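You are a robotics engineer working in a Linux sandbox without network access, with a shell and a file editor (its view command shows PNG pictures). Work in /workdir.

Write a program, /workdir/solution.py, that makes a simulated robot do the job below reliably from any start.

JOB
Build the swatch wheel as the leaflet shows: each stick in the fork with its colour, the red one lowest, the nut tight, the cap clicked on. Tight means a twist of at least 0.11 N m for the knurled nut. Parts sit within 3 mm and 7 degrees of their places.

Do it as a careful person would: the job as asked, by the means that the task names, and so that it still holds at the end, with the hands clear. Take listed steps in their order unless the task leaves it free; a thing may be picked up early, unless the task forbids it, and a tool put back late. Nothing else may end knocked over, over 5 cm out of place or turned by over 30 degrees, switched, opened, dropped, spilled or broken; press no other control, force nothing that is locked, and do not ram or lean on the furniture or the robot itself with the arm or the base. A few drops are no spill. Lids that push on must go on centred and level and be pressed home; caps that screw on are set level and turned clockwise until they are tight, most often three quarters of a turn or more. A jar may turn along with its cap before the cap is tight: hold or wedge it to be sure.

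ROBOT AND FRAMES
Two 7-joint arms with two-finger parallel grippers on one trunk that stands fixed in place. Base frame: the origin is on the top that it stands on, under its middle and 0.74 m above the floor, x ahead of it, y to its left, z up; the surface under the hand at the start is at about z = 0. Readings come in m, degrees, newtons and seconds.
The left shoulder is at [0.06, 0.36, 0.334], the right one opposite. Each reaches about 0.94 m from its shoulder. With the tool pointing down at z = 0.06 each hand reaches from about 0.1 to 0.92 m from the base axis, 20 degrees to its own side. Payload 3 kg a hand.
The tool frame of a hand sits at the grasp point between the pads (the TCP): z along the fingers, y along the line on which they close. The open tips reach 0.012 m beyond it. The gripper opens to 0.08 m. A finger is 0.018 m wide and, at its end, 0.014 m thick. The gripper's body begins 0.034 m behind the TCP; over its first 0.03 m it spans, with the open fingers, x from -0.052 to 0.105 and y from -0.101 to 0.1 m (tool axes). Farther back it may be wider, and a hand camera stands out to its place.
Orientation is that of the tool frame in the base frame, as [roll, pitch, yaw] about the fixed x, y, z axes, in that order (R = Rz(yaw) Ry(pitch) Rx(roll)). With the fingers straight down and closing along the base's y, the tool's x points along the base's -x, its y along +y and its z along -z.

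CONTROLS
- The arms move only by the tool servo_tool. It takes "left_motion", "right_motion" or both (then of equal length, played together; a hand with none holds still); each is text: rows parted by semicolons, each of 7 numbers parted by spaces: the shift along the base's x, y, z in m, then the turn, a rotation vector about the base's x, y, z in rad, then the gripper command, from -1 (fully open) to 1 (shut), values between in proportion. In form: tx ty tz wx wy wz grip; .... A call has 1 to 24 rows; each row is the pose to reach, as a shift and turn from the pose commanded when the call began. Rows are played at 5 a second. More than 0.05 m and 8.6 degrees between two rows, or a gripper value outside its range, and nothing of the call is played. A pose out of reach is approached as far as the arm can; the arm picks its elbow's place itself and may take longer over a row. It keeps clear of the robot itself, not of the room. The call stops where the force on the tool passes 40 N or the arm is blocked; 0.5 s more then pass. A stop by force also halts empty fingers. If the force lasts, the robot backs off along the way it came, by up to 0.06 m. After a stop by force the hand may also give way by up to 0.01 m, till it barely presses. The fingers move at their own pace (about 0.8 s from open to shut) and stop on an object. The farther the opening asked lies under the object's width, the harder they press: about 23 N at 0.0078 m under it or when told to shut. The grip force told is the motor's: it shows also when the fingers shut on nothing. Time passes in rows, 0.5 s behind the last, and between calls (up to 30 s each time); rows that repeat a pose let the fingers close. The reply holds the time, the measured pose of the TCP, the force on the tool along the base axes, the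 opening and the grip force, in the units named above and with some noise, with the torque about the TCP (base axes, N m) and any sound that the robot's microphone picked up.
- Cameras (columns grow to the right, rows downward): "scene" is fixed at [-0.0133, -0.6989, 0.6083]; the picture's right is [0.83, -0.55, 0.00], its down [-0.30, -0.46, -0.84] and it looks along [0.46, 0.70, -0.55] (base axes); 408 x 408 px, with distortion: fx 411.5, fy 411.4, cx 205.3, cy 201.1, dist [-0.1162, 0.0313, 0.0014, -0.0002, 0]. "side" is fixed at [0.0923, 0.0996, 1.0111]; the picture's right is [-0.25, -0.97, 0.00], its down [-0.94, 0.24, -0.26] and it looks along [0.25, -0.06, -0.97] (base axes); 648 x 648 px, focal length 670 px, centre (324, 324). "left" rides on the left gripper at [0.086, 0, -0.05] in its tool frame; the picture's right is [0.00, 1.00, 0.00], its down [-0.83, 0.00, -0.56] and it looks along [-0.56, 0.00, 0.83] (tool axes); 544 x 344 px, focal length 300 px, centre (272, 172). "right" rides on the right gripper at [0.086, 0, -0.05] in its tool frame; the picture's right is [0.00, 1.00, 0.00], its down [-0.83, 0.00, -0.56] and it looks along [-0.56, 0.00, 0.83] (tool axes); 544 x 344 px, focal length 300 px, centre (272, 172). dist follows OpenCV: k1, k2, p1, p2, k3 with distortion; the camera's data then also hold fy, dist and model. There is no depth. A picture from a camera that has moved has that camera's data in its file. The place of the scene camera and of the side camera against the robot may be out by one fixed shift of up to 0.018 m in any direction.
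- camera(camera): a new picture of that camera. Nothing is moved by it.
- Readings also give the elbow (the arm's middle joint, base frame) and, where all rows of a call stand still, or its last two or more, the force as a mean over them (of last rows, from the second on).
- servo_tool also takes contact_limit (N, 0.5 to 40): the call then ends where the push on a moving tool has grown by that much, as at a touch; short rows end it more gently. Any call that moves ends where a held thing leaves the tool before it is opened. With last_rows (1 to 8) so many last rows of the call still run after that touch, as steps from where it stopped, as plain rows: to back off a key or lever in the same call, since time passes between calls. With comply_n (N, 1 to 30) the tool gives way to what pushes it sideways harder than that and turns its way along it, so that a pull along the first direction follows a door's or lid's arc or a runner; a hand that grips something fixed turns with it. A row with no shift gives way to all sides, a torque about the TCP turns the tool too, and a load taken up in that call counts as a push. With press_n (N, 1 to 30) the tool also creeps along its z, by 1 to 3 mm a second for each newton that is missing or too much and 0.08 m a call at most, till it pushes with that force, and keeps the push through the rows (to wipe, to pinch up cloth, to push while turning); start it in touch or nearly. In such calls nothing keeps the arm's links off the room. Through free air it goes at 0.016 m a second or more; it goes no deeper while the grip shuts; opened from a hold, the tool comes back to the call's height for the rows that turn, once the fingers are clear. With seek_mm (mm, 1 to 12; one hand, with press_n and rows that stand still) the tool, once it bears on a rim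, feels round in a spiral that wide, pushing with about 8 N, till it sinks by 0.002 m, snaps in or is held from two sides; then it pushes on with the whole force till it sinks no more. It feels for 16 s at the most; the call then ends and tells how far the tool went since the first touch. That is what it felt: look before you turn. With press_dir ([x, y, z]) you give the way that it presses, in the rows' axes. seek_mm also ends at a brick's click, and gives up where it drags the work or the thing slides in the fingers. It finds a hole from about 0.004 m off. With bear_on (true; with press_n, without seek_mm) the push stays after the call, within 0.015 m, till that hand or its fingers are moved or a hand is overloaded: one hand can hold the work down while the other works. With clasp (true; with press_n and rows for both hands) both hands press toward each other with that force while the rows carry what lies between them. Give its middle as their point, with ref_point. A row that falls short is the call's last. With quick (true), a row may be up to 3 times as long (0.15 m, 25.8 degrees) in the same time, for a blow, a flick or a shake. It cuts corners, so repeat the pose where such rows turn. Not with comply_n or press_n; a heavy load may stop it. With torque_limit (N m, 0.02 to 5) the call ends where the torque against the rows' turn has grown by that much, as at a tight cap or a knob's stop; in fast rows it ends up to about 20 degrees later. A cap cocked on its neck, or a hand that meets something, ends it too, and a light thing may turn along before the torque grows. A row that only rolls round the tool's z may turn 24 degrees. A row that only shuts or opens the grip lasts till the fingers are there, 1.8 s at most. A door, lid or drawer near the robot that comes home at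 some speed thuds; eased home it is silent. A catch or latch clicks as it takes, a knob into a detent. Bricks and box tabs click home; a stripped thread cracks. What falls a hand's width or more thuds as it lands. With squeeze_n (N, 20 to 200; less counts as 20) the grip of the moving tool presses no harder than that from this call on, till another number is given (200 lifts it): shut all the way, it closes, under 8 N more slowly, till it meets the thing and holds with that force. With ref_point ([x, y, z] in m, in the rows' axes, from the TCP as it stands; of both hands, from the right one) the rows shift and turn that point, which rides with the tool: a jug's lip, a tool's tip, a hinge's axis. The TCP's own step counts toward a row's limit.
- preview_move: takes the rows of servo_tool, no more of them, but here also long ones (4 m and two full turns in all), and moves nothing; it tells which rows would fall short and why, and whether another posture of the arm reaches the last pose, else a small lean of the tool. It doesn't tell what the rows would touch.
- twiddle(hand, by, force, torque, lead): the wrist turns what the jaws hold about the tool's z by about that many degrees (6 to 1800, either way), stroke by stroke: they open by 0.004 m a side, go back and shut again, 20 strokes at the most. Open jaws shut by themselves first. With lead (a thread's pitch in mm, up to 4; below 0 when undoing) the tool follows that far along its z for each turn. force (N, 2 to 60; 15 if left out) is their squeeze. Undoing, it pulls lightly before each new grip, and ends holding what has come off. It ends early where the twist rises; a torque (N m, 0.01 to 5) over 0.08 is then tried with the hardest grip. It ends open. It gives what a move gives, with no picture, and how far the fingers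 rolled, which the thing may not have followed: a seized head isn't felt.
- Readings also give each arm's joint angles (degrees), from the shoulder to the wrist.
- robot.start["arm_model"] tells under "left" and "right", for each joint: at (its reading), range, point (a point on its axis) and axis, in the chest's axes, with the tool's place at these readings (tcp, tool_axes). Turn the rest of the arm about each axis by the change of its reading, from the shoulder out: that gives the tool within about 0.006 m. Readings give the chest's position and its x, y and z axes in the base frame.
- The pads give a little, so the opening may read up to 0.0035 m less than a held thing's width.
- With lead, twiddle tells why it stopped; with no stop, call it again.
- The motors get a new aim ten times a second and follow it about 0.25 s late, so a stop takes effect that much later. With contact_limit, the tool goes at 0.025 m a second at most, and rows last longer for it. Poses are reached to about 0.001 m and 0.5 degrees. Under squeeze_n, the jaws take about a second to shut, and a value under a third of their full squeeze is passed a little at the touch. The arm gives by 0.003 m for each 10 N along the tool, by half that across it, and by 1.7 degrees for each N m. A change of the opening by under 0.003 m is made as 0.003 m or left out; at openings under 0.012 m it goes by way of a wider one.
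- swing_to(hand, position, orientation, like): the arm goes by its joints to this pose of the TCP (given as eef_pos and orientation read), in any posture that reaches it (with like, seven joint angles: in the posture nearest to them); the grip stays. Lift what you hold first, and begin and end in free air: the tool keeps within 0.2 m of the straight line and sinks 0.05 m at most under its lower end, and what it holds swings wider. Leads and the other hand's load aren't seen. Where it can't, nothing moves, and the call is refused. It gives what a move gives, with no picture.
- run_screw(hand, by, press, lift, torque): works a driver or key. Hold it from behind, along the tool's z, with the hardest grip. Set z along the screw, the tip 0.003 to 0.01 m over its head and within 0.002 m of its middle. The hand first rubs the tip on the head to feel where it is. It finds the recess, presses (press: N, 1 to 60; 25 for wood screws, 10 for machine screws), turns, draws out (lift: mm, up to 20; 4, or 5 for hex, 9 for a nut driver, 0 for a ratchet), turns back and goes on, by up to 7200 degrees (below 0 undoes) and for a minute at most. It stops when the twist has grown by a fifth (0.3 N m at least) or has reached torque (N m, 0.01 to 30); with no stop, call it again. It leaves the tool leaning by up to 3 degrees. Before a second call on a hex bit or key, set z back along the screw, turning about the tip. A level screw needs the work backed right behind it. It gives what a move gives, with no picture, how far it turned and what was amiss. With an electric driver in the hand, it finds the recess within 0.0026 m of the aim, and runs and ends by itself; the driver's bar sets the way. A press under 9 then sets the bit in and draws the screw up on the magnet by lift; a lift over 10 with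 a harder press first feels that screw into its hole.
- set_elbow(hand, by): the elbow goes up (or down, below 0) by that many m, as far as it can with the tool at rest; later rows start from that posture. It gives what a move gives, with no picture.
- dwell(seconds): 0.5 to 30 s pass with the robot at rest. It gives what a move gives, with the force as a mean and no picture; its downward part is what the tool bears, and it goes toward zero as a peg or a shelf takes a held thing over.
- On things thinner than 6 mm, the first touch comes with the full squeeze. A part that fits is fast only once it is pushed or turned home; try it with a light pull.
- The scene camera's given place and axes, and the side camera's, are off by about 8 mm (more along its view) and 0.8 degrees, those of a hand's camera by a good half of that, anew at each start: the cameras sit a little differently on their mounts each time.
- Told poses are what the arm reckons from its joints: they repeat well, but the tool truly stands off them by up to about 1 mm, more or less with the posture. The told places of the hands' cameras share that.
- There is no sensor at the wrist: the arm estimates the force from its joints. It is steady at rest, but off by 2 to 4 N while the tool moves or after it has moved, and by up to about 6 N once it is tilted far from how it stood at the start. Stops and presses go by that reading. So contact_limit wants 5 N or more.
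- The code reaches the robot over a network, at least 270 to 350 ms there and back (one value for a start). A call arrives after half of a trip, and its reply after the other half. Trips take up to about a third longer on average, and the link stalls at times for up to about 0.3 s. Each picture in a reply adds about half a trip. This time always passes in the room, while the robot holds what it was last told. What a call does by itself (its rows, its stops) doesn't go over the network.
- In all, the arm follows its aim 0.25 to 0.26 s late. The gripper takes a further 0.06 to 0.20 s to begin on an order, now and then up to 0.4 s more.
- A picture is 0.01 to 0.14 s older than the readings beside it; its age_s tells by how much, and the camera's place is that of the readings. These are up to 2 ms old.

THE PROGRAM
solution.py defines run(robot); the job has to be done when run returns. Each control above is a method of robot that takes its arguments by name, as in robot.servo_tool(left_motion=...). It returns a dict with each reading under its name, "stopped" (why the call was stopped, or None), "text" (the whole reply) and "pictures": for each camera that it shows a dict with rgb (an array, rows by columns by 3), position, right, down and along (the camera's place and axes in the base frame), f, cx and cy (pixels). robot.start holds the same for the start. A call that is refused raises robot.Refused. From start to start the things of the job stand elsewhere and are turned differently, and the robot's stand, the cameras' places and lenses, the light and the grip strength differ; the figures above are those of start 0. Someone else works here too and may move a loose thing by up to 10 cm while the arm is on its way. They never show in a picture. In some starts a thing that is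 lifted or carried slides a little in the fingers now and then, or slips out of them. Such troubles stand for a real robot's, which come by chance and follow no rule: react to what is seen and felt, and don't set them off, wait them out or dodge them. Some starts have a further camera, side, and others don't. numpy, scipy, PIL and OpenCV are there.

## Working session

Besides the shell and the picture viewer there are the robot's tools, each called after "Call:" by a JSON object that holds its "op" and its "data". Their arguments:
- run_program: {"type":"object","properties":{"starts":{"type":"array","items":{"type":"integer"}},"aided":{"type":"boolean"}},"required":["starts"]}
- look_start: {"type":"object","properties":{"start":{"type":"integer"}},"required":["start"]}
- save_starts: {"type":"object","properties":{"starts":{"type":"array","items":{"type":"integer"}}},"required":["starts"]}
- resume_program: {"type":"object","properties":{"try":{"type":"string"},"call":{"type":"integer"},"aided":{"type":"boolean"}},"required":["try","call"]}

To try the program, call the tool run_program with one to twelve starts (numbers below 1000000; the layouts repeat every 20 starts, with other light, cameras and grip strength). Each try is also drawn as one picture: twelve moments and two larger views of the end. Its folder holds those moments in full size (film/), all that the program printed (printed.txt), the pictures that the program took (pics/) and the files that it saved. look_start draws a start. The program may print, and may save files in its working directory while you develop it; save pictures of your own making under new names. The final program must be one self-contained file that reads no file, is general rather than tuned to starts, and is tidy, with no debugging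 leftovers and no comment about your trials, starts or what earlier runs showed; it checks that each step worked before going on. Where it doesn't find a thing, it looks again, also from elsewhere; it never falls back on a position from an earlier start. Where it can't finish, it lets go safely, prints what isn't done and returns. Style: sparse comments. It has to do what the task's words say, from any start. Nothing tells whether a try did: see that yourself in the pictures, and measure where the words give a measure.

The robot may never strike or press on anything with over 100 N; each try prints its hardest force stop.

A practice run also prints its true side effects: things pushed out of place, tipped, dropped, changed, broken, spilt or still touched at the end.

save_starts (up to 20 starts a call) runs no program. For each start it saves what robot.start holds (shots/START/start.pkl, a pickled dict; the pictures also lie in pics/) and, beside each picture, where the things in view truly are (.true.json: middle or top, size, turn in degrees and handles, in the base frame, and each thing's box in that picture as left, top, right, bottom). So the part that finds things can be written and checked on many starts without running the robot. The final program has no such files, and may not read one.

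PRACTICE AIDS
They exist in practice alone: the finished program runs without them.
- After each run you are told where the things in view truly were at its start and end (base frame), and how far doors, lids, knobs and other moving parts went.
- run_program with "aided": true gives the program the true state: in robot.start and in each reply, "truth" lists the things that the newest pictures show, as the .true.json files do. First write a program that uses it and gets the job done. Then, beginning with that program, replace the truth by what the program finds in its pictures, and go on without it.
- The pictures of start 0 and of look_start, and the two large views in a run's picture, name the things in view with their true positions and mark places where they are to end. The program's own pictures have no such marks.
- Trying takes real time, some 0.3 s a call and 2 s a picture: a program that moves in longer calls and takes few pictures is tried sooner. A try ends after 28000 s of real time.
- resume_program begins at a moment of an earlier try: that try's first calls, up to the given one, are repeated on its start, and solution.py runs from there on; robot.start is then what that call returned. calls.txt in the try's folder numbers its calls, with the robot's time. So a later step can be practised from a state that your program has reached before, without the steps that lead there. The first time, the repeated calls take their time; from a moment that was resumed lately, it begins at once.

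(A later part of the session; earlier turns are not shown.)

```bash
cd /workdir; cat src/4_strays.py
```

```text
SHADES = {**COLOURS, 'shaft': (1, 1, 1), 'plate': (.2, .2, .21), 'wood': (.71, .58, .42), 'pin': (.7, .7, .71),
          'collar': (.72, .72, .73), 'washer': (1.02, .72, .86), 'nut': (.78, .61, .31), 'cap': (.22, .36, .31),
          'top': (.67, .78, .89)}
KINDS, WHITE = list(SHADES), np.array([1.23, 1.31, 1.34])  # WHITE: against the top's mean shade


def span(low, high):
    return np.linspace(low, high, round((high - low) / 0.001) + 1)


def disc(radius, levels):
    P = grid(span(-radius, radius), span(-radius, radius), levels)
    return P[length(P[:, :2]) <= radius]


# A cloud has a row for each square mm of a surface: its point, its normal and its kind.
def cloud(points, kind, normal=(0, 0, 0)):
    return np.c_[points, np.zeros_like(points) + normal, np.full(len(points), KINDS.index(kind))]


def stick_cloud(colour):
    rows = []
    for x, side in grid(span(-RING_R, TIP_END), (-1, 1)):
        half = np.sqrt(max(RING_R ** 2 - x ** 2, (0 < x < 0.09) * STICK_W ** 2 / 4, 0.0072 ** 2 - (0.38 * (x - 0.1)) ** 2))
        face, kind = grid([x], span(-half, half), [side * 0.0008]), colour if x > 0.085 else 'shaft'
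        rows += [cloud(face[length(face) > HOLE_R], kind, (0, 0, side)),
                 cloud(grid([x], [side * half], (-0.0005, 0.0005)), kind, (0, side, 0))]
    return np.vstack(rows)


def part_cloud(kind):
    radii, levels = np.transpose(PROFILES[kind])
    wall = np.vstack([circle(np.interp(z, levels, radii), z, count=round(radii[0] * 6283))[:, :3]
                      for z in span(levels[0], levels[-1])])
    return np.vstack([cloud(wall, kind, wall * (1, 1, 0) / radii[0]), cloud(disc(radii[0], levels[:1]), kind, (0, 0, -1)),
                      cloud(disc(radii[-1], levels[-1:]), kind, (0, 0, 1))])


def base_cloud():
    plate = [disc(PLATE_R - 0.001, [PLATE_TOP - 0.0004])] + [circle(PLATE_R, z, count=560)[:, :3] for z in span(0, 0.01)]
    rows = [cloud(np.vstack(plate), 'plate'), cloud(disc(0.0026, span(PLATE_TOP, PIN_TOP)), 'pin')]
    for k, colour in enumerate(ORDER):
        fork = grid(FORK_R + np.array([-0.003, 0, 0.003]), span(-0.009, 0.009), span(PLATE_TOP - seat(k)[2, 3], 0.008))
        rows += [cloud(apply(seat(k), fork[(fork[:, 2] < -0.001) | (abs(fork[:, 1]) > 0.0064)]), 'plate'),
                 cloud(DOTS[k] + disc(DOT_R, [0]), 'shaft'), cloud(DOTS[k] + disc(DOT_R - 0.001, [0.0002]), colour)]
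    return np.vstack(rows)


def rack_cloud():
    rails = [grid(span(x - 0.004, x + 0.004), span(-0.02, 0.02), (-0.008, -0.005, -0.001)) for x in RAILS]
    return cloud(np.vstack(rails + [grid(span(-0.008, 0.095), span(-0.02, 0.02), [-0.011])]), 'wood')


CLOUDS = {'base': base_cloud(), 'rack': rack_cloud(),
          **{name: stick_cloud(name) if name in COLOURS else part_cloud(name) for name in PARTS}}


def render(view, scene):
    """For each pixel, the height and the kind of what is known to be there."""
    u, v = view.project(scene[:, :3]).round().astype(int).T
    code = np.full(view.rgb.shape[:2], KINDS.index('top'), np.float32)
    inside = (u >= 0) & (u < code.shape[1]) & (v >= 0) & (v < code.shape[0])
    np.maximum.at(code, (v[inside], u[inside]), (scene[inside, 2] * 1e4).round() * 32 + scene[inside, 6])
    size = int(0.0012 * view.focal[0] / (view.eye[2] - 0.05) + 2.5) | 1
    code = cv2.morphologyEx(code, cv2.MORPH_CLOSE, np.ones((size, size)))
    return code // 32 * 1e-4, (code % 32).astype(int)


class Clues:
    """Where a picture looks more like a sought thing than like what is known to be there."""

    def __init__(self, view, name, scene, leaflet):
        def misfit(kind):
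            wanted = np.log(np.array(SHADES[kind]) * WHITE * level + 8)
            step = log - wanted.astype(np.float32)
            light, vivid = step.mean(-1), length(wanted - wanted.mean() - np.log(WHITE / WHITE.mean()))
            slack = 0.04 + 0.22 * vivid * (kind != 'top') + 1.2 / (rgb.mean(-1) + 8)
            return (length(step - light[..., None]) / slack) ** 2 + ((light + 0.1) / 0.36) ** 2

        heights, kinds = render(view, scene)
        self.view, view.cover = view, cv2.dilate(heights, np.ones((3, 3)))
        rgb, clear = view.image(0.7), view.open_area()
        leaflet = leaflet[apply(inv(view.camera), leaflet)[:, 2] > 0.02]
        if len(leaflet):
            cv2.fillConvexPoly(clear, cv2.convexHull(view.project(leaflet).astype(np.int32)), 0)
        log, known = np.log(rgb + 8), np.full(kinds.shape, 9, np.float32)
        top = (kinds == KINDS.index('top')) & (clear > 0) & (abs(log[..., 2] - log[..., 0] - 0.33) < 0.12)
        level = np.median(rgb[top] if top.sum() > 500 else rgb)
        for kind in np.unique(kinds):
            near = cv2.dilate((kinds == kind).astype(np.uint8), np.ones((3, 3))) > 0
            known[near] = np.minimum(known, misfit(KINDS[kind]))[near]
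        self.heights, self.pixel, self.maps, self.soft = heights, view.eye[2] / view.focal[0], {}, {}
        too_wide = np.ones([int((0.022 if name in COLOURS else 0.036) / self.pixel)] * 2)
        for kind in np.unique(CLOUDS[name][:, 6]):
            likeness = (np.tanh((known - misfit(KINDS[int(kind)])) / 4) * clear).astype(np.float32)
            self.maps[kind] = likeness - 2 * np.maximum(cv2.morphologyEx(likeness, cv2.MORPH_OPEN, too_wide), 0)

    def at(self, P, kind, blur):
        """From -1 (surely not) to 1 for each point; 0 where it is hidden."""
        if (kind, blur) not in self.soft:
            self.soft[kind, blur] = cv2.GaussianBlur(self.maps[kind], (0, 0), max(0.5, blur / self.pixel))
        uv = self.view.project(P)
        return sample(self.soft[kind, blur], uv) * np.clip((P[..., 2] - sample(self.heights, uv)) / 0.002 + 1, 0, 1)


def support(clues, name, poses, blur):
    """For each pose, how many square mm of the thing the pictures bear out, less what they belie."""
    rows, total = CLOUDS[name][::11], 0
    for kind in np.unique(rows[:, 6]):
        points, normals = rows[rows[:, 6] == kind, :3], rows[rows[:, 6] == kind, 3:6]
        P = points @ poses[:, :3, :3].transpose(0, 2, 1) + poses[:, None, :3, 3]
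        for clue in clues:
            back = np.einsum('nij,ni->nj', poses[:, :3, :3], clue.view.eye - P.mean(1))
            total = total + (clue.at(P, kind, blur) * np.maximum(back @ normals.T, 0)).sum(1) / length(back)
    return 11 * total / len(clues)


def poses_from(points, rotations):
    T = np.tile(np.eye(4), (len(points), 1, 1))
    T[:, :3, :3], T[:, :3, 3] = rotations.as_matrix(), points
    return T


def improve(clues, name, poses):
    """Keeps ever fewer of the best poses and betters them by ever smaller random steps: (pose, support)."""
    random, middle = np.random.default_rng(0), shift(*middle_of(name, np.eye(4)))
    levers = (0.006, 0.05, 0.05) if name in COLOURS else (0.008, 0.008, 1)
    corners = np.c_[points_of(name), np.ones(len(points_of(name)))][::5].T
    for keep, size in ((30, 0.004), (12, 0.002), (5, 0.001), (1, 0.0005)):
        poses, kept = poses[np.argsort(-support(clues, name, poses, size / 2))], []
        while len(poses) and len(kept) < keep:
            kept.append(poses[0])
            poses = poses[abs((poses - poses[0]) @ corners).max((1, 2)) > 2 * size]
        poses, count = np.array(kept), 240 // len(kept) + 6
        for _ in range(8):
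            steps = random.normal(0, size, (len(poses) * count, 6)) * random.integers(2, size=(len(poses) * count, 6))
            steps[::count] = 0
            trials = np.repeat(poses, count, 0) @ middle @ poses_from(steps[:, :3], Rotation.from_rotvec(steps[:, 3:] / levers))
            scores = support(clues, name, trials @ inv(middle), size / 2).reshape(-1, count)
            poses = trials[count * np.arange(len(poses)) + scores.argmax(1)] @ inv(middle)
    return poses[0], scores.max()


def guesses(clues, name, places):
    """Poses through those of these places on which the pictures agree."""
    random, count = np.random.default_rng(0), 20000 if name in COLOURS else 1500
    kind, blur = (KINDS.index('shaft'), 0.0015) if name in COLOURS else (KINDS.index(name), 0.004)
    votes = sum(clue.at(places, kind, blur) for clue in clues)
    best = np.argsort(-votes)[:1500]
    weights = np.maximum(votes[best] - 0.3 * votes.max(), 1e-6)
    a, b = places[random.choice(best, (2, count), p=weights / weights.sum())]
    if name in PROFILES:
        tilts = random.choice([0, 0, 90], count) + random.normal(0, 12, count)
        turns = Rotation.from_euler('ZY', np.c_[random.uniform(0, 360, count), tilts], degrees=True)
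        return poses_from(a, turns) @ shift(z=-HEIGHT[name] / 2)
    pairs = np.argsort(abs(length(b - a) - 0.052) > 0.038, kind='stable')[:4000]
    a, way = a[pairs], (b - a)[pairs] + 1e-6
    along, rolls = way / length(way)[:, None], random.uniform(-1.6, 1.6, len(a)) * (random.random(len(a)) < 0.6)
    turns = Rotation.from_euler('ZYX', np.c_[np.arctan2(along[:, 1], along[:, 0]), -np.arcsin(along[:, 2]), rolls])
    return poses_from(a - along * (random.random(len(a)) * (0.09 - length(way)) - 0.005)[:, None], turns)


def settle(views, name, guess):
    """Fits the outline near a guess, which may be upside down or, for a part, turned any way: (pose, share met)."""
    if name in COLOURS:
        guess = guess @ turn('x', 180 * (guess[2, 2] < 0))
        return fit_outline(views, stick_outline, guess, (0.002, 0.001, 0.0015, 15, 1.5, 1), (3, 3, 2, 1.5))
    middle = middle_of(name, guess)
    starts = [shift(*(middle - middle_of(name, T))) @ T for T in (guess, guess @ turn('x', 180), *stances_of(name, middle))]
    fits = [fit_outline(views, partial(part_outline, name), T, (0.0015, 0.0015, 0.0015, 6, 6, 0.1), (4, 3, 2, 1.5))
            for T in starts]
    return max(fits, key=lambda f: f[1])
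```

```bash
cd /workdir; cat src/5_arm.py
```

```text
FINGER_POINTS, ANY = 22, 'any'
PALM = np.vstack([grid(np.linspace(-0.018, 0.018, 5), np.linspace(-0.1, 0.1, 17), [-0.035]),
                  grid((-0.03, 0.03), np.linspace(-0.1, 0.1, 9), (-0.06, -0.08, -0.1)),
                  grid([-0.052], (-0.02, 0, 0.02), (-0.043, -0.063, -0.083)),
                  grid([0.09], (-0.02, 0, 0.02), [-0.046]), grid([0.105], (-0.02, 0, 0.02), [-0.068]),
                  grid((0.05, 0.072), (-0.02, 0.02), [-0.06])])


def fingertips(opening):
    across = opening / 2 + np.array([0, 0.007, 0.014])
    return grid((-0.009, 0, 0.009), np.r_[across, -across], [FINGER_TIP])


def hand_body(T, opening, load=None):
    """Spheres (centre, radius) that outline the hand; the first FINGER_POINTS are its fingers."""
    knuckles = grid((-0.011, 0.011), (-opening / 2 - 0.024, opening / 2 + 0.024), [-0.015])
    points = np.vstack([fingertips(opening), knuckles, PALM] + ([] if load is None else [load]))
    return np.vstack([np.c_[apply(T, points), np.zeros(len(points))],
                      np.c_[apply(T, grid([0], [0], (-0.13, -0.2, -0.25))), np.full(3, 0.052)]])


def hand_gaps(P, opening, inner=0.0):
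    """How far points in the tool's frame are from the hand and its way in, while the fingers close to inner."""
    x, y, back = P[:, 0], abs(P[:, 1]), FINGER_TIP - P[:, 2]
    thickness = np.interp(back, (0.016, 0.034), (0.0148, 0.027))
    fingers = [-back, abs(x) - 0.009 - 0.04 * back, inner / 2 - y, y - opening / 2 - thickness]
    body = [0.044 - back, abs(x) - np.minimum(0.4 * back + 0.004, 0.034), y - 0.103]
    mount = [np.interp(x, (-0.03, 0.03, 0.06, 0.075), (0.053, 0.07, 0.07, 0.056)) - back, abs(x - 0.0265) - 0.081, y - 0.024]
    return np.min([np.max(sides, 0) for sides in (fingers, body, mount)], 0)


def hand_passes(scene, poses, opening, inner=0.0):
    """Whether the hand can shift from pose to pose without meeting these points."""
    P = apply(inv(poses[0]), scene[scene[:, 2] > min(lowest(T, fingertips(opening)) for T in poses) + 0.001])
    for start, end in itertools.pairwise(apply(inv(poses[0]), [T[:3, 3] for T in poses])):
        far, gone = length(end - start) + 1e-6, 0.0
        while gone < far:
            gap = hand_gaps(P - end + (end - start) * gone / far, opening, inner).min(initial=1)
            if gap < -0.001:
                return False
            gone += max(gap, 0.003)
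    return True


def above(T, rise=0.1):
    """A tool pose drawn back from T, upward and the way that the hand leans."""
    return shift(*(-0.9 * rise * T[:2, 2]), rise) @ T


def box_gap(P, poses, low, high):
    """How far each point is from the nearest of some like boxes that stand at these poses."""
    T = inv(np.array(list(poses) + [shift(z=-9)]))
    local = P @ T[:, :3, :3].transpose(0, 2, 1) + T[:, None, :3, 3]
    return np.maximum(low - local, local - high).max(2).min(0)


class Arm:
    """One arm: its readings, its kinematics, its moves and its camera."""

    def __init__(self, robot, side):
        self.robot, self.side = robot, side
        self.outward = 1 if side == 'left' else -1
        model, chest = robot.start['arm_model'][side], np.array(robot.start['chest position'])
        self.zero, self.limits = np.array(model['at'], float), np.array(model['range'], float)
        self.pivots, self.axes = model['point'] + chest, np.array(model['axis'], float)
        self.axes /= length(self.axes)[:, None]
        self.rest = shift(*(model['tcp'] + chest))
        self.rest[:3, :3] = Rotation.from_matrix(np.transpose(model['tool_axes'])).as_matrix()
        self.shoulder, self.heard_click = self.pivots[0], False
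        self.read(robot.start)
        self.aim, self.opening = self.pose.copy(), 0.08
        picture = robot.start['pictures'][side]
        camera = shift(*picture['position'])
        camera[:3, :3] = Rotation.from_matrix(np.c_[picture['right'], picture['down'], picture['along']]).as_matrix()
        self.mount = inv(self.pose) @ camera
        self.gains, self.finger_margin = np.ones(3, np.float32), 60
        self.holds, self.held, self.grasp = None, None, None
        self.home = placed((0.28, 0.42 * self.outward, 0.7), -45 * self.outward) @ pointing_down()
        self.home_joints = self.postures(self.home)[0][0]
        self.home_body = self.body(self.home_joints, 0.08)

    def read(self, reply):
        key = self.side + '_'
        self.pose = shift(*reply[key + 'eef_pos'])
        self.pose[:3, :3] = Rotation.from_euler('xyz', reply[key + 'orientation'], degrees=True).as_matrix()
        self.joints = np.array(reply[key + 'joint angles'], float)
        self.width = reply[key + 'gripper_width']
        self.heard_click |= any(sound in str(reply.get('heard')) for sound in ('snap', 'click'))
        dbg(' ', self.side[0], self.pose[:3, 3] * 1e3, 'w', self.width, 'F', np.array(reply[key + 'contact_force']), 'q', self.joints, reply.get('stopped') or '')
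        return reply

    def forward(self, joints):
        T, pivots, axes = np.eye(4), [], []
        for axis, point, angle in zip(self.axes, self.pivots, np.radians(joints - self.zero)):
            pivots.append(T[:3, :3] @ point + T[:3, 3])
            axes.append(T[:3, :3] @ axis)
            S = spin(axis * angle)
            S[:3, 3] = point - S[:3, :3] @ point
            T = T @ S
        return T @ self.rest, np.array(pivots), np.array(axes)

    def solve(self, T, joints):
        """The easiest posture for T near these joints, and its strain; None if T is out of reach."""
        low, high = self.limits.T
        room = np.array([20, 15, 20, 10, 20, 18, 14])
        ease = np.array([0, 0, 1 / 50, 0, 1 / 80, 0, 0])
        q = np.clip(joints, low + 2, high - 2)
        for _ in range(40):
            now, pivots, axes = self.forward(q)
            miss = np.r_[(T[:3, 3] - now[:3, 3]) * 5000, cv2.Rodrigues(T[:3, :3] @ now[:3, :3].T)[0][:, 0] * 1500]
            J = np.radians(np.c_[np.cross(axes, now[:3, 3] - pivots) * 5000, axes * 1500].T)
            excess = (q - np.clip(q, low + room, high - room)) / room * 2.5
            firm = (excess != 0) / room * 2.5
            step = np.linalg.solve(J.T @ J + np.diag(ease ** 2 + firm ** 2 + 2e-4),
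                                   J.T @ miss - ease ** 2 * q - firm * excess)
            q = q + step / max(1, abs(step).max() / 20)
            if abs(step).max() < 0.05:
                break
        if length(miss) > 5 or (q < low + 2.5).any() or (q > high - 2.5).any():
            return None
        return q, float(((ease * q) ** 2).sum() + (excess ** 2).sum())

    def postures(self, T):
        """Elbow-up postures for T, the easiest first."""
        wrist = apply(T, (0, 0, -0.2)) - self.shoulder
        seed = np.array([np.degrees(np.arctan2(wrist[1], wrist[0])) * self.axes[0, 2], 0, 0, 130, 0, 50, 0])
        now, _, axes = self.forward(seed)
        heading = T[:3, 0] - T[2, 0] * T[:3, 2] / T[2, 2] if abs(T[2, 2]) > 0.3 else T[:3, 0]
        roll = (np.degrees(np.arctan2(heading[1], heading[0])) - yaw_of(now)) * np.sign(axes[6, 2])
        middle = self.limits[6].mean()
        roll = middle + wrap(roll - middle)
        found = []
        for swivel, laps in itertools.product((0, -50, 50), (0, -np.sign(roll - middle))):
            if abs(roll + 360 * laps - middle) < 225 and not (found and found[0][1] < 0.5):
                result = self.solve(T, seed + [-swivel, 0, swivel, 0, 0, 0, roll + 360 * laps])
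                if result and all(abs(result[0] - q).max() > 10 for q, _ in found):
                    found.append(result)
        return sorted(found, key=lambda f: f[1])

    def body(self, joints, opening, load=None):
        """Spheres (centre, radius) that outline the arm from the elbow on, and what it holds."""
        T, pivots, axes = self.forward(joints)
        forearm = np.vstack([np.linspace(pivots[3], pivots[5], 5), pivots[5] - 0.07 * axes[5]])
        return np.vstack([hand_body(T, opening, load), np.c_[forearm, np.full(6, 0.07)]])

    @property
    def load(self):
        return None if self.holds is None else apply(self.held, points_of(self.holds))

    def move(self, T=None, opening=None, step=0.04, rest=1, **options):
        """A straight move. Gives the reason if it was stopped."""
        T = self.aim if T is None else T
        self.opening = self.opening if opening is None else opening
        grip = 1 - self.opening / 0.04
        while True:
            way, roll = T[:3, 3] - self.aim[:3, 3], rotvec(T @ inv(self.aim))
            count = int(max(1, np.ceil(length(way) / step), np.ceil(np.degrees(length(roll)) / 8)))
            parts = [k / count for k in range(1, min(count, 24 - rest) + 1)]
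            rows = [np.r_[way * f, roll * f, grip] for f in parts + parts[-1:] * rest]
            motion = '; '.join(' '.join('%.6f' % v for v in row) for row in rows)
            stopped = self.read(self.robot.servo_tool(**{self.side + '_motion': motion}, **options))['stopped']
            self.aim[:3, :3] = spin(rows[-1][3:6])[:3, :3] @ self.aim[:3, :3]
            self.aim[:3, 3] += rows[-1][:3]
            if stopped or 'press_n' in options or length(self.aim[:3, 3] - self.pose[:3, 3]) > 0.004:
                self.aim = self.pose.copy()
                return stopped or (None if 'press_n' in options else 'fell short')
            if parts[-1] == 1:
                return None

    def go_on(self, T, **options):
        """A straight move that has to arrive."""
        stopped = self.move(T, **options)
        if stopped:
            raise Trouble('the %s hand did not get through: %s' % (self.side, stopped))

    def rise(self):
        if self.aim[2, 3] < 0.1:
            self.move(above(self.aim, 0.12 - self.aim[2, 3]))

    def swings(self, start, end):
        """Cuts a way by the joints into swings in which the tool keeps near a straight line."""
        path = np.array([self.forward(q)[0][:3, 3] for q in np.linspace(start, end, 9)])
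        line = np.linspace(path[0], path[-1], 9)
        if length(path - line).max() < 0.12 and path[:, 2].min() > line[:, 2].min() - 0.02:
            return [end]
        return self.swings(start, (start + end) / 2) + self.swings((start + end) / 2, end)

    def swing(self, T, joints):
        angles = Rotation.from_matrix(T[:3, :3]).as_euler('xyz', degrees=True)
        stopped = self.read(self.robot.swing_to(hand=self.side, position=T[:3, 3].tolist(),
                                                orientation=angles.tolist(), like=joints.tolist()))['stopped']
        self.aim = (self.pose if stopped else T).copy()
        if stopped:
            raise Trouble('the %s arm was stopped on its way: %s' % (self.side, stopped))

    def twiddle(self, degrees):
        """Screws on what is between the fingers. Tells whether the twist rose to TIGHT."""
        reply = self.robot.twiddle(hand=self.side, by=float(degrees), force=12, torque=TIGHT, lead=PITCH * 1e3)
        self.read(reply)
        dbg('twiddle', degrees, reply.get('fingers rolled'), reply.get('strokes'))
        self.aim, self.opening = self.pose.copy(), self.width
        return 'torque asked' in (reply['stopped'] or '')

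    def look(self):
        view = View(self.robot.camera(camera=self.side)['pictures'][self.side], self)
        dbg_view(view)
        return view


class Room:
    """Where things are, and what the arms have to keep clear of."""

    def __init__(self, arms):
        self.arms = arms
        self.base, self.leaflet, self.racks, self.loose, self.stack = None, None, [], {}, 0
        self.on_pin, self.astray = {}, set()  # the heights of the fitted parts; what lies awkwardly
        self.parked, self.last, self.random = set(), arms[0], np.random.default_rng(0)

    def other(self, arm):
        return self.arms[arm is self.arms[0]]

    @property
    def seats(self):
        return [seat(k) for k in range(self.stack)]

    def placed_sticks(self):
        return [self.base @ T for T in self.seats]

    def loose_sticks(self, but=None):
        return [T for name, T in self.loose.items() if name in COLOURS and name != but]

    def scene(self, but):
        """A cloud of all that is known to be there, but one thing."""
        things = [('base', self.base), *zip(ORDER, self.placed_sticks()), *self.loose.items()]
        things += [('rack', T) for T in self.racks] + [(kind, self.base @ shift(z=z)) for kind, z in self.on_pin.items()]
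        return np.vstack([np.c_[apply(T, CLOUDS[name][:, :3]), CLOUDS[name][:, 3:]] for name, T in things if name != but])

    def leaflet_face(self):
        if self.leaflet is None:
            return np.zeros((0, 3))
        up, across = grid(np.linspace(0, 1, 15), np.linspace(-1, 1, 15)).T
        return apply(self.leaflet, np.c_[up * LEAFLET_DEPTH - 0.006, across * (LEAFLET_W / 2 + 0.007), up * LEAFLET_H])

    def is_by_wheel(self, name, T):
        nearest = length((apply(T, points_of(name)) - self.base[:3, 3])[:, :2]).min()
        return nearest < (TIP_END if self.stack else PLATE_R) + 0.01

    def leaflet_gap(self, P):
        if self.leaflet is None:
            return np.maximum(P[:, 2] - LEAFLET_H - 0.02, 0.38 - P[:, 0])
        x, y, z = apply(inv(self.leaflet), P).T
        face = (z * LEAFLET_DEPTH - x * LEAFLET_H) / np.hypot(LEAFLET_H, LEAFLET_DEPTH)
        return np.max([face, abs(y) - LEAFLET_W / 2, z - LEAFLET_H - 0.01], 0)

    def wheel_gap(self, P):
        x, y, z = apply(inv(self.base), P).T
        r = np.hypot(x, y)
        level = FIRST_LEVEL + np.round(-np.degrees(np.arctan2(y, x)) / FORK_STEP) % 13 * STICK_T
        return np.min([np.maximum(r - PLATE_R, z - PLATE_TOP), np.maximum(abs(r - FORK_R) - 0.004, z - level - 0.009),
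                       np.maximum(r - 0.004, z - PIN_TOP), self.sticks_gap(P, self.placed_sticks())], 0)

    @staticmethod
    def sticks_gap(P, sticks):
        return np.min([box_gap(P, sticks, (start, -side, -1), (end, side, top)) for start, end, side, top in (
            (-RING_R, RING_R, RING_R, 0.001), (0, 0.085, STICK_W / 2, 0.001), (0.085, TIP_END, 0.0075, 0.004))], 0)

    def racks_gap(self, P):
        return np.min([box_gap(P, self.racks, (-0.008, -0.028, -1), (0.095, 0.028, -0.011))] +
                      [box_gap(P, self.racks, (x - 0.005, -0.028, -1), (x + 0.005, 0.028, -0.001)) for x in RAILS], 0)

    def things_gap(self, P, but=None):
        """The room round all that lies on the top, but one thing."""
        gaps = [self.racks_gap(P), self.sticks_gap(P, self.loose_sticks(but))]
        for kind, T in self.loose.items():
            if kind in PROFILES and kind != but:
                middle = middle_of(kind, T)
                gaps.append(np.maximum(length(P[:, :2] - middle[:2]) - 0.015, P[:, 2] - middle[2] - 0.011))
        return np.min(gaps if self.base is None else gaps + [self.wheel_gap(P)], 0)

    def robot_gap(self, arm, spheres, swinging=False):
        """The room round the post in the middle and round the stands of both arms."""
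        x, y, z, radius = spheres.T
        gaps = [np.max([x - 0.078, abs(y) - 0.028, abs(z - 0.09) - 0.017], 0) - 0.004,
                np.hypot(x + 0.18 * np.clip(z - 0.11, 0, 1), y) - np.interp(z, (0.08, 0.12), (0.06, 0.045))]
        for other in self.arms:
            stand = np.interp(z, (0.02, 0.045, 0.2, 0.26), (0.09, 0.108, 0.112, 0.13))
            if other is arm:
                stand -= np.select([radius > 0.06, radius > 0], [0.078, 0.008], 0.015)
            elif swinging:
                stand += np.interp(z + radius, (0.08, 0.14), (0, 0.055))
            gaps.append(np.maximum(length(spheres[:, :2] - other.shoulder[:2]) - stand, z - 0.42))
        return np.min(gaps, 0)

    def clearance(self, arm, spheres, beside, target=None):
        """The least room left round an arm's body, beyond the margins.

        beside is the other arm's body. With a target the fingers are reaching in; without, the arm swings.
        With the target ANY, the hand's room among the things has been seen to already.
        """
        P, radius = spheres[:, :3], spheres[:, 3]
        reach = [T[:2, 3] for T in self.racks + list(self.loose.values())] + [(0, 0)]
        walls = np.maximum((0.74, 0.62), np.max(reach, 0) + (0.1, 0.16))
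        margin = np.full(len(P), 0.004 if target else 0.008)
        margin[:FINGER_POINTS] *= target is None
        gaps = [P[:, 2] - margin / 2, self.things_gap(P, target) - margin + (target == ANY) * (radius == 0),
                self.leaflet_gap(P) - (0.003 if target else 0.01),
                (walls - P[:, :2]).min(1), self.robot_gap(arm, spheres, target is None),
                (length(P[:, None] - beside[:, :3]) - beside[:, 3]).min(1) - 0.04]
        return float((np.min(gaps, 0) - radius).min())

    def reach(self, arm, poses, opening, target=None):
        """The posture for the first of these poses from which all of them are in reach and clear.

        Gives it with its cost, or None.
        """
        best, beside = None, self.other(arm).home_body
        targets, hands = [None] + [target] * len(poses), [hand_body(T, opening) for T in poses]
        if any(self.clearance(arm, hand, beside, s) < 0 for hand, s in list(zip(hands, targets))[::-1]):
            return None
        tight = min((self.robot_gap(arm, hand) - hand[:, 3]).min() for hand in hands)
        narrow = min((self.leaflet_gap(hand[:, :3]) - hand[:, 3]).min() for hand in hands)
        far = length(poses[0][:2, 3] - arm.shoulder[:2])
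        extra = 100 * max(0.0, 0.02 - tight) + 800 * max(0.0, 0.01 - narrow) + 5 * max(0.0, far - 0.55)
        for first, _ in arm.postures(poses[0]):
            q, cost = first, 0.0
            for T, s in zip(poses, targets):
                result = arm.solve(T, q)
                if not result or self.clearance(arm, arm.body(result[0], opening), beside, s) < 0:
                    break
                q, cost = result[0], max(cost, result[1])
            else:
                if best is None or cost + extra < best[1]:
                    best = first, cost + extra
        return best

    def route(self, arm, end, direct):
        """A clear way to a posture, as a list of postures; failing the direct one, by random ones between."""
        def room(q):
            body = arm.body(q, arm.opening, load)
            return min(self.clearance(arm, body, beside), body[:FINGER_POINTS, 2].min() - floor)

        def is_clear(a, b):
            count = int(abs(b - a).max() / 5) + 4
            postures, least = np.linspace(a, b, count), np.linspace(min(0, room(a)), min(0, room(b)), count) - 0.002
            return all(room(postures[i]) > least[i] for i in self.random.permutation(count))

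        start, load, beside = arm.joints, arm.load, self.other(arm).body(self.other(arm).joints, 0.08)
        floor = min(0.085, *(arm.forward(q)[0][2, 3] - 0.035 for q in (start, end)))
        if direct and is_clear(start, end):
            return [end]
        heads, tails = [], []
        for stray in np.linspace(0.2, 1.2, 500):
            via = start + self.random.random() * (end - start)
            via = via + stray * (self.random.random() * (arm.home_joints - via) + self.random.normal(0, 15, 7))
            if np.min([via - arm.limits[:, 0], arm.limits[:, 1] - via]) > 10 and room(via) > 0.005:
                head, tail = is_clear(start, via), is_clear(via, end)
                if head and tail:
                    return [via, end]
                for a, b in [(via, q) for q in tails[-8:] if head] + [(q, via) for q in heads[-8:] if tail]:
                    if is_clear(a, b):
                        return [a, b, end]
                heads, tails = heads + [via] * head, tails + [via] * tail
        raise Trouble('the %s arm finds no clear way' % arm.side)

    def travel(self, arm, T, joints):
        """Brings the tool through free air to T, in that posture."""
        for attempt in range(8):
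            route = self.route(arm, joints, direct=not attempt)
            dbg('route', len(route)) if len(route) > 1 else 0
            try:
                for q in [q for leg in zip([arm.joints] + route, route) for q in arm.swings(*leg)]:
                    arm.swing(T if q is joints else arm.forward(q)[0], q)
                return
            except arm.robot.Refused as refusal:
                dbg('refused', refusal)
                reason = refusal
        raise Trouble('the %s arm cannot swing there: %s' % (arm.side, reason))

    def park(self, arm):
        if arm not in self.parked:
            arm.rise()
            self.travel(arm, arm.home, arm.home_joints)
            self.parked.add(arm)

    def go(self, arm, T, joints=None, alone=True):
        """Takes the arm to T; with alone, the other one gets out of its way first."""
        if joints is None:
            found = self.reach(arm, [T], arm.opening)
            if found is None:
                raise Trouble('a place is out of reach of the %s arm' % arm.side)
            joints = found[0]
        if alone:
            self.park(self.other(arm))
        self.parked.discard(arm)
        self.last = arm
        arm.rise()
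        self.travel(arm, T, joints)
```

```bash
cd /workdir; cat src/6_look.py
```

```text
VANTAGES = [(0.33, 0.33, 30), (0.30, 0.05, 30), (0.22, 0.22, 40), (0.42, 0.36, 22), (0.25, 0.42, 36), (0.42, 0.1, 22)]
CALIBRATION_VIEWS = [(0, 29, 0.36, 0), (0, 29, 0.2, 0.04), (-20, 0, 0.18, 0), (-90, 10, 0.19, 0), (-170, 0, 0.18, 0),
                     (-190, 20, 0.22, -0.04), (-190, 20, 0.38, 0.08)]


class Lookout:
    """Finds things with the hands' cameras and notes their places in the room."""

    def __init__(self, room):
        self.room, self.arms = room, room.arms
        self.doubted = set()  # what has to be looked at again before its pose is used

    def view_from(self, arm, eye, yaw, lean):
        """A list with the view from there, or an empty one if the arm cannot get there."""
        T = turn('z', yaw) @ pointing_down(lean)
        try:
            self.room.go(arm, shift(*(eye - apply(T, arm.mount[:3, 3]))) @ T)
        except Trouble:
            dbg('view left out')
            return []
        arm.move(opening=None if arm.holds else 0.08)
        return [arm.look()]

    def overviews(self, vantages=VANTAGES):
        for (x, y, lean), arm in itertools.product(vantages, self.arms):
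            yield from self.view_from(arm, np.array([x, y * arm.outward, 0.5]), 0, lean)

    def views_of(self, point, height, count, best_lean=28):
        """Views of a point from several sides, from about this height."""
        options, sides = [], []
        for arm, yaw, lean in itertools.product(self.arms, range(0, 360, 45), (28, 10, 45)):
            T = turn('z', yaw) @ pointing_down(lean)
            axis = (T @ arm.mount)[:3, 2]
            eye = point + axis * (height - point[2]) / axis[2]
            found = self.room.reach(arm, [shift(*(eye - apply(T, arm.mount[:3, 3]))) @ T], 0.08)
            if found and found[1] < 3 and not self.hidden(point, eye):
                cost = found[1] + abs(lean - best_lean) / 30 + 0.3 * (arm is not self.room.last)
                options.append((cost, arm, eye, yaw, lean))
        for cost, arm, eye, yaw, lean in sorted(options, key=lambda o: o[0]):
            if len(sides) < count and (cost < 2 or not sides) and all(abs(wrap(yaw - side)) > 60 for side in sides):
                for view in self.view_from(arm, eye, yaw, lean):
                    sides.append(yaw)
                    yield view

    def hidden(self, point, eye):
        return self.room.leaflet is not None and self.room.leaflet_gap(np.linspace(point, eye, 60)).min() < 0.008

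    def survey(self):
        room = self.room
        for arm in self.arms:
            if arm.aim[2, 3] < 0.39:
                arm.move(shift(-0.03, 0, 0.39 - arm.aim[2, 3]) @ arm.aim)
        views, more = [], self.overviews()
        for view in more:
            if not any(v.arm is view.arm for v in views):
                cast = np.median(view.rgb.reshape(-1, 3), 0) / TABLE_TINT
                view.arm.gains = (cast.mean() / cast).astype(np.float32)
            views.append(view)
            bases = [b for b in map(find_base, views[::-1]) if b is not None] if len(views) >= 4 else []
            if bases:
                break
        else:
            raise Trouble('the base is nowhere to be seen')
        room.base = placed((*bases[0][:2, 3], 0), yaw_of(bases[0]))
        room.leaflet = find_leaflet(views, room.base)
        near = [view for arm in self.arms[::-1] for view in self.calibrate(arm, views)]
        room.leaflet = find_leaflet(views, room.base)
        dbg('leaflet', room.leaflet[:3, 3], yaw_of(room.leaflet))
        self.take_stock(views, near, more)

    def take_stock(self, views, near, more):
        """Finds the sticks and the parts in the overviews, with more of them while any is missing."""
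        def add(new):
            sightings.extend((length(v.eye - T[:3, 3]), T, colour) for v in new for T, colour in find_sticks(v))
            return self.name_sticks(sightings)

        sightings = []
        far = add(views)
        self.name_parts(views + near)
        while len(self.room.loose) < len(PARTS):
            view = next(more, None)
            if view is None:
                break
            views.append(view)
            far = add([view])
            self.name_parts(views + near)
        for _ in range(3):
            if len(far):
                far = add(self.views_of(far[length(far - far[0]) < 0.21].mean(0), 0.28, 1))
        dbg('found', len(far), *['%s %s' % (c, (T[:3, 3] * 1e3).round()) for c, T in self.room.loose.items()])

    def calibrate(self, arm, far_views):
        """Works out where the camera truly sits on the hand, from views of the base. Gives the new ones."""
        told = arm.mount

        def misses(x):
            rows = [x[:3] / 0.01, x[3:6] / 0.015, x[8:9] / 0.0002]
            for tool, base in seen:
                error = inv(placed(x[6:9], x[9])) @ tool @ nudged(told, x) @ base
                far = length(base[:3, 3]) ** 2
                rows += [error[:3, 3] / (0.0003 + far * np.array([0.003, 0.003, 0.008])),
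                         rotvec(error) / (0.015, 0.015, 0.003)]
            return np.concatenate(rows)

        def close_views():
            for yaw, lean, height, aside in CALIBRATION_VIEWS:
                behind = height * np.tan(np.radians(29 - lean))
                eye = apply(placed(self.room.base[:3, 3], yaw * arm.outward), (-behind, aside * arm.outward, height))
                for view in self.view_from(arm, eye, yaw * arm.outward, lean):
                    taken.append(view)
                    yield view

        for _ in range(3):
            seen, taken, arm.mount = [], [], told
            for view in itertools.chain([v for v in far_views if v.arm is arm], close_views()):
                base = find_base(view)
                if base is None and seen:
                    base, share = find_base_near(view, self.room.base, loose=True)
                    base = base if share > 0.7 else None
                if base is not None:
                    seen.append((view.tool, inv(view.camera) @ base))
                    fit = least_squares(misses, np.r_[np.zeros(6), self.room.base[:3, 3], yaw_of(self.room.base)],
                                        loss='soft_l1', x_scale=[0.001] * 9 + [0.1])
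                    arm.mount, self.room.base = nudged(told, fit.x), placed((*fit.x[6:8], 0), fit.x[9])
            if len(seen) >= 5:
                dbg('calibration', arm.side, fit.x[:9] * 1e3, '\n', fit.fun[7:].reshape(-1, 6))
                if abs(fit.fun[7:]).max() < 8:
                    arm.finger_margin = 6
                    return taken
            far_views = []
            self.seek_base()
        raise Trouble('the %s camera could not be calibrated' % arm.side)

    def seek_base(self):
        room = self.room
        for view in self.overviews(VANTAGES[1:] + VANTAGES[:1]):
            base = find_base(view)
            if base is None and room.stack:
                base, share = find_base_near(view, room.base, room.seats, reach=0.105)
                base = base if share > 0.7 else None
            if base is not None:
                room.base = placed((*base[:2, 3], 0), yaw_of(base))
                self.doubted.discard('base')
                return
        raise Trouble('the base is nowhere to be seen')

    def name_sticks(self, sightings):
        """Gives each stick in the racks the colour that fits it best. Tells which were seen from afar only."""
        room, groups = self.room, []
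        for distance, stick, colour in sorted(sightings, key=lambda s: s[0]):
            middle = apply(stick, STICK_MIDDLE)
            same = [group for group in groups if length(apply(group[1], STICK_MIDDLE) - middle) < 0.014]
            if same:
                np.minimum(same[0][2], colour_gaps(colour), out=same[0][2])
            elif not self.behind_leaflet(stick[:3, 3]):
                groups.append((distance, stick, np.minimum(colour_gaps(colour), 0.6)))
        groups = [group for group in groups
                  if any(0.02 < apart(group[1], T) < 0.07 and group[1][:3, 0] @ T[:3, 0] > 0.99 for _, T, _ in groups)]
        room.racks = [stick for _, stick, _ in groups]
        room.loose = {name: T for name, T in room.loose.items() if name in PROFILES}
        gaps = np.reshape([group[2] for group in groups], (-1, len(ORDER)))
        room.loose.update({ORDER[j]: room.racks[i] for i, j in zip(*linear_sum_assignment(gaps)) if gaps[i, j] < 0.45})
        return np.array([apply(stick, STICK_MIDDLE) for distance, stick, _ in groups if distance > 0.36])

    def behind_leaflet(self, point):
        if self.room.leaflet is None:
            return False
        x, y, _ = apply(inv(self.room.leaflet), point)
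        return x > -0.005 and abs(y) < LEAFLET_W / 2 + 0.005

    def on_bare_top(self, view, point):
        room, line = self.room, np.linspace(point, view.eye, 120)
        low = line - (0, 0, 0.006)
        gap = np.min([room.wheel_gap(line), room.sticks_gap(low, room.loose_sticks()) - 0.002, room.racks_gap(low)])
        return (gap > 0.003 and not self.hidden(point, view.eye) and length(point[:2]) > 0.05 and
                -0.05 < point[0] < 0.72 and all(length(point[:2] - a.shoulder[:2]) > 0.095 for a in self.arms))

    def name_parts(self, views, kinds=tuple(PROFILES)):
        found = [f for view in views for f in find_parts(view, partial(self.on_bare_top, view))]
        others = [middle_of(kind, T) for kind, T in self.room.loose.items() if kind in PROFILES and kind not in kinds]
        for kind in kinds:
            same = [(share, T) for share, T, k in found
                    if k == kind and share > 0.45 and all(length(middle_of(kind, T) - P) > 0.014 for P in others)]
            votes = [sum(s ** 2 for s, U in same if length(middle_of(kind, T) - middle_of(kind, U)) < 0.01) + share
                     for share, T in same]
            if same:
                self.note(kind, same[int(np.argmax(votes))][1])

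    def note(self, name, T, astray=False):
        self.room.loose[name] = T
        self.room.astray.discard(name)
        self.doubted.discard(name)
        if astray:
            self.room.astray.add(name)
        elif name == 'cap' or (name in PROFILES and not is_upright(T)):
            self.doubted.add(name)

    def places(self):
        """Points wherever a thing may have come to lie."""
        low = np.mgrid[-0.04:0.75:0.003, -0.64:0.64:0.003, 0.001:0.025:0.003].reshape(3, -1).T
        high = np.mgrid[-0.17:0.17:0.003, -0.17:0.17:0.003, 0.025:0.085:0.003].reshape(3, -1).T
        return np.vstack([low, high + self.room.base[:3, 3]])

    def likeliest(self, name, views, places):
        scene, leaflet = self.room.scene(name), self.room.leaflet_face()
        clues = [Clues(view, name, scene, leaflet) for view in views]
        return improve(clues, name, guesses(clues, name, places))

    def has_colour(self, colour, views, stick):
        k, tints = ORDER.index(colour), [tip_colour(view, stick) for view in views]
        gaps = [colour_gaps(tint) for tint in tints if tint is not None]
        dbg('colour', np.array([(g[k], g[self.room.stack:].min()) for g in gaps]).ravel())
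        return not gaps or any(g[k] < min(0.45, g[self.room.stack:].min() + 0.05) for g in gaps)

    def spot(self, name, views):
        """Looks for a thing in any pose and on any ground, and then at it from near by."""
        room, places = self.room, self.places()
        for view in [v for v in views if length(v.project(room.base[:3, 3]) - v.centre) < 80 and v.eye[2] < 0.3][:1]:
            self.sight_base(view)
        for _ in range(3):
            guess, score = self.likeliest(name, views, places)
            middle = middle_of(name, guess)
            dbg('guess', name, middle * 1e3, score)
            if score < 25:
                return
            near = list(self.views_of(middle, 0.16, 3, 10)) + [v for v in views if length(v.eye - middle) < 0.35]
            if len(near) > 1:
                guess, score = self.likeliest(name, near, places[length(places - middle) < 0.07])
                T, share = settle(near, name, guess)
                dbg('spot', name, (inv(room.base) @ T)[:3, 3] * 1e3, T[:3, 0], T[:3, 2], score, share)
                if score > 50 and share > 0.52 and (name in PROFILES or self.has_colour(name, near, T)):
                    plain = plainly_resting(name, T)
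                    self.note(name, T if plain is None else plain, plain is None or room.is_by_wheel(name, T))
                    return
            for point in apply(guess, points_of(name)):
                places = places[length(places - point) > 0.012]

    def search(self, name, point=None):
        """Looks for a thing round a point, then all over."""
        room = self.room
        room.loose.pop(name, None)
        rounds = [self.overviews(VANTAGES[i:i + 2]) for i in range(0, len(VANTAGES), 2)]
        for views in filter(None, map(list, ([] if point is None else [self.views_of(point, 0.25, 4, 10)]) + rounds)):
            if name in PROFILES:
                self.name_parts(views, [name])
            if name not in room.loose or room.is_by_wheel(name, room.loose[name]):
                self.spot(name, views)
            if name in room.loose:
                dbg('search found', name, room.loose[name][:3, 3] * 1e3, name in room.astray)
                return
        raise Trouble('the %s is nowhere to be seen' % title(name))

    def examine(self, kind):
        """Settles how a part rests, from close views of several sides."""
        views = list(self.views_of(middle_of(kind, self.room.loose[kind]), 0.14, 3))
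        self.name_parts(views, [kind])
        point, level = middle_of(kind, self.room.loose[kind]), footing(kind, self.room.loose[kind])[2, 3]
        stances = stances_of(kind, point, level * (level > 0.003))
        guesses = [T for view in views for _, T in locate_part(view, kind, stances)]
        fits = [[locate_part(view, kind, [T])[0] for view in views] for T in guesses]
        best = max(fits, key=lambda each: sum(q + upright_bonus(kind, T) for q, T in each), default=[(0, None)])
        quality, T = max(best, key=lambda f: f[0])
        dbg('examine', kind, T is None or (T[:3, 3] * 1e3, T[:3, 2]), np.array([np.mean([q for q, _ in f]) for f in fits]))
        if quality < 0.35:
            raise Trouble('the %s is not where it was' % kind)
        self.room.loose[kind] = T
        self.doubted.discard(kind)

    def sight_base(self, view, sticks=()):
        """The base as this picture shows it, behind the placed sticks and these."""
        room = self.room
        sticks = room.seats + [inv(room.base) @ T for T in sticks]
        spread, yaw = (0.003, 0.003, 0.001, 0.03, 0.03, 0.12), yaw_of(room.base)
        base, share = fit_outline([view], partial(base_outline, sticks=sticks), room.base, spread, (5, 3, 2, 1.5))
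        if share < 0.75:
            moved, moved_share = find_base_near(view, room.base, sticks)
            dbg('base moved?', share, moved_share)
            if moved_share > share + 0.12:
                base, share, yaw = moved, moved_share, yaw_of(moved)
        dbg('base', base[:3, 3] * 1e3, np.degrees(rotvec(inv(room.base) @ base)), share)
        if share < 0.5:
            self.doubted.add('base')
            raise Trouble('the base is not where it was')
        room.base = placed((*base[:2, 3], 0), yaw)
        return base

    def sight(self, view, name, reach):
        """Checks that a loose thing is within reach of where it was, and refines its pose."""
        guess = self.room.loose[name]
        if name in COLOURS:
            T, share = fit_outline([view], stick_outline, guess, (0.003, 0.003, 0.0005, 0.2, 0.2, 2), (8, 5, 3, 2, 1.5))
            dbg('stick', name, (inv(guess) @ T)[:3, 3] * 1e3, share, tip_colour(view, T))
        else:
            share, T = locate_part(view, name, [guess], reach)[0]
            dbg('part', name, T[:3, 3] * 1e3, (T - guess)[:3, 3] * 1e3, share)
        if share < (0.45 if name in COLOURS else 0.35):
            raise Trouble('the %s is not where it was' % title(name))
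        self.room.loose[name] = T

    def check_colour(self, view, colour):
        room, tint = self.room, tip_colour(view, self.room.loose[colour])
        if tint is not None and room.loose[colour][2, 3] > RACK_LEVEL / 2:
            gaps = dict(zip(ORDER[room.stack:], colour_gaps(tint)[room.stack:]))
            seen = min(gaps, key=gaps.get)
            if gaps[colour] > gaps[seen] + 0.1:
                room.loose[seen] = room.loose.pop(colour)
                raise Trouble('the stick that was taken for %s is %s' % (colour, seen))

    def height_on_pin(self, kind, view):
        height, share = part_on_pin(view, kind, self.sight_base(view))
        dbg('on pin', kind, height * 1e3, share)
        return height if share > 0.45 and height > HOME_LEVEL[kind] - 0.003 else None

    def ring_is_down(self, view, doubt):
        """Whether the held stick's ring has come down with the hand, rather than being held up by the pin."""
        stick, pivot = view.tool @ view.arm.held, inv(view.arm.held)[0, 3]
        changes = grid(np.r_[-2:4, 10:30], np.arange(-3, 4) * 0.001)
        poses = [stick @ shift(pivot) @ turn('y', angle) @ shift(slide - pivot) for angle, slide in changes]
        outline = ring_outline(view.eye_in(stick))
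        scores = outline_scores(view, outline[length(outline[:, :2]) > 0.004], poses)
        dbg('tipped', changes[scores.argmax()] * (1, 1e3), scores[changes[:, 0] < 4].max(), scores[changes[:, 0] > 4].max())
        return scores[changes[:, 0] < 4].max() > scores.max() - doubt

    def sight_held(self, view):
        """Updates the pose of what the hand holds, as it may have slid or tipped. Gives the share met."""
        arm = view.arm
        name, guess = arm.holds, view.tool @ arm.held
        if name in COLOURS:
            outline_from, pads = ring_outline, apply(arm.held, (inv(arm.held)[0, 3], 0, 0))
            firm, free = (0.0003, 0.001, 0.0002, 0.5, 0.3, 1), (0.003, 0.001, 0.002, 1, 3, 1)
            slides = grid(np.arange(-20, 21) * 0.001, (-0.002, 0, 0.002), np.arange(-24, 25, 1.5))
        else:
            outline_from, pads = partial(part_outline, name), middle_of(name, arm.held)
            firm, free = (0.0003, 0.0005, 0.0002, 0.1, 0.2, 0.01), (0.002, 0.0005, 0.002, 0.3, 5, 0.01)
            slides = grid(np.arange(-14, 15) * 0.0006, np.arange(-3, 8) * 0.001, np.arange(-24, 25, 6))
        outline = outline_from(view.eye_in(guess))
        outline = outline[view.colours(apply(guess, outline[:, :3]))[1]]
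        poses = [view.tool @ shift(*(pads + (x, 0, z))) @ turn('y', a) @ shift(*-pads) @ arm.held for x, z, a in slides]
        scores = outline_scores(view, outline, poses) - 0.05 * length(slides / (0.02, 0.008, 24))
        kept, kept_share = fit_outline([view], outline_from, guess, firm)
        moved, moved_share = fit_outline([view], outline_from, poses[scores.argmax()], free)
        before, after = (view.project(apply(T, outline[:, :3])) for T in (guess, moved))
        pixels = abs(after - before)[:, 1].mean()
        slid = moved_share > max(0.55, kept_share + (-0.05 if pixels > 2.5 else 0.18))
        dbg('held', name, *[v for U, s in ((kept, kept_share), (moved, moved_share)) for v in ((inv(guess) @ U)[:3, 3] * 1e3, np.degrees(rotvec(inv(guess) @ U)), s)], pixels, 'SLID' * int(slid))
        T, share = (moved, moved_share) if slid else (kept, kept_share)
        if share > 0.35:
            arm.held = inv(view.tool) @ T
        return share
```

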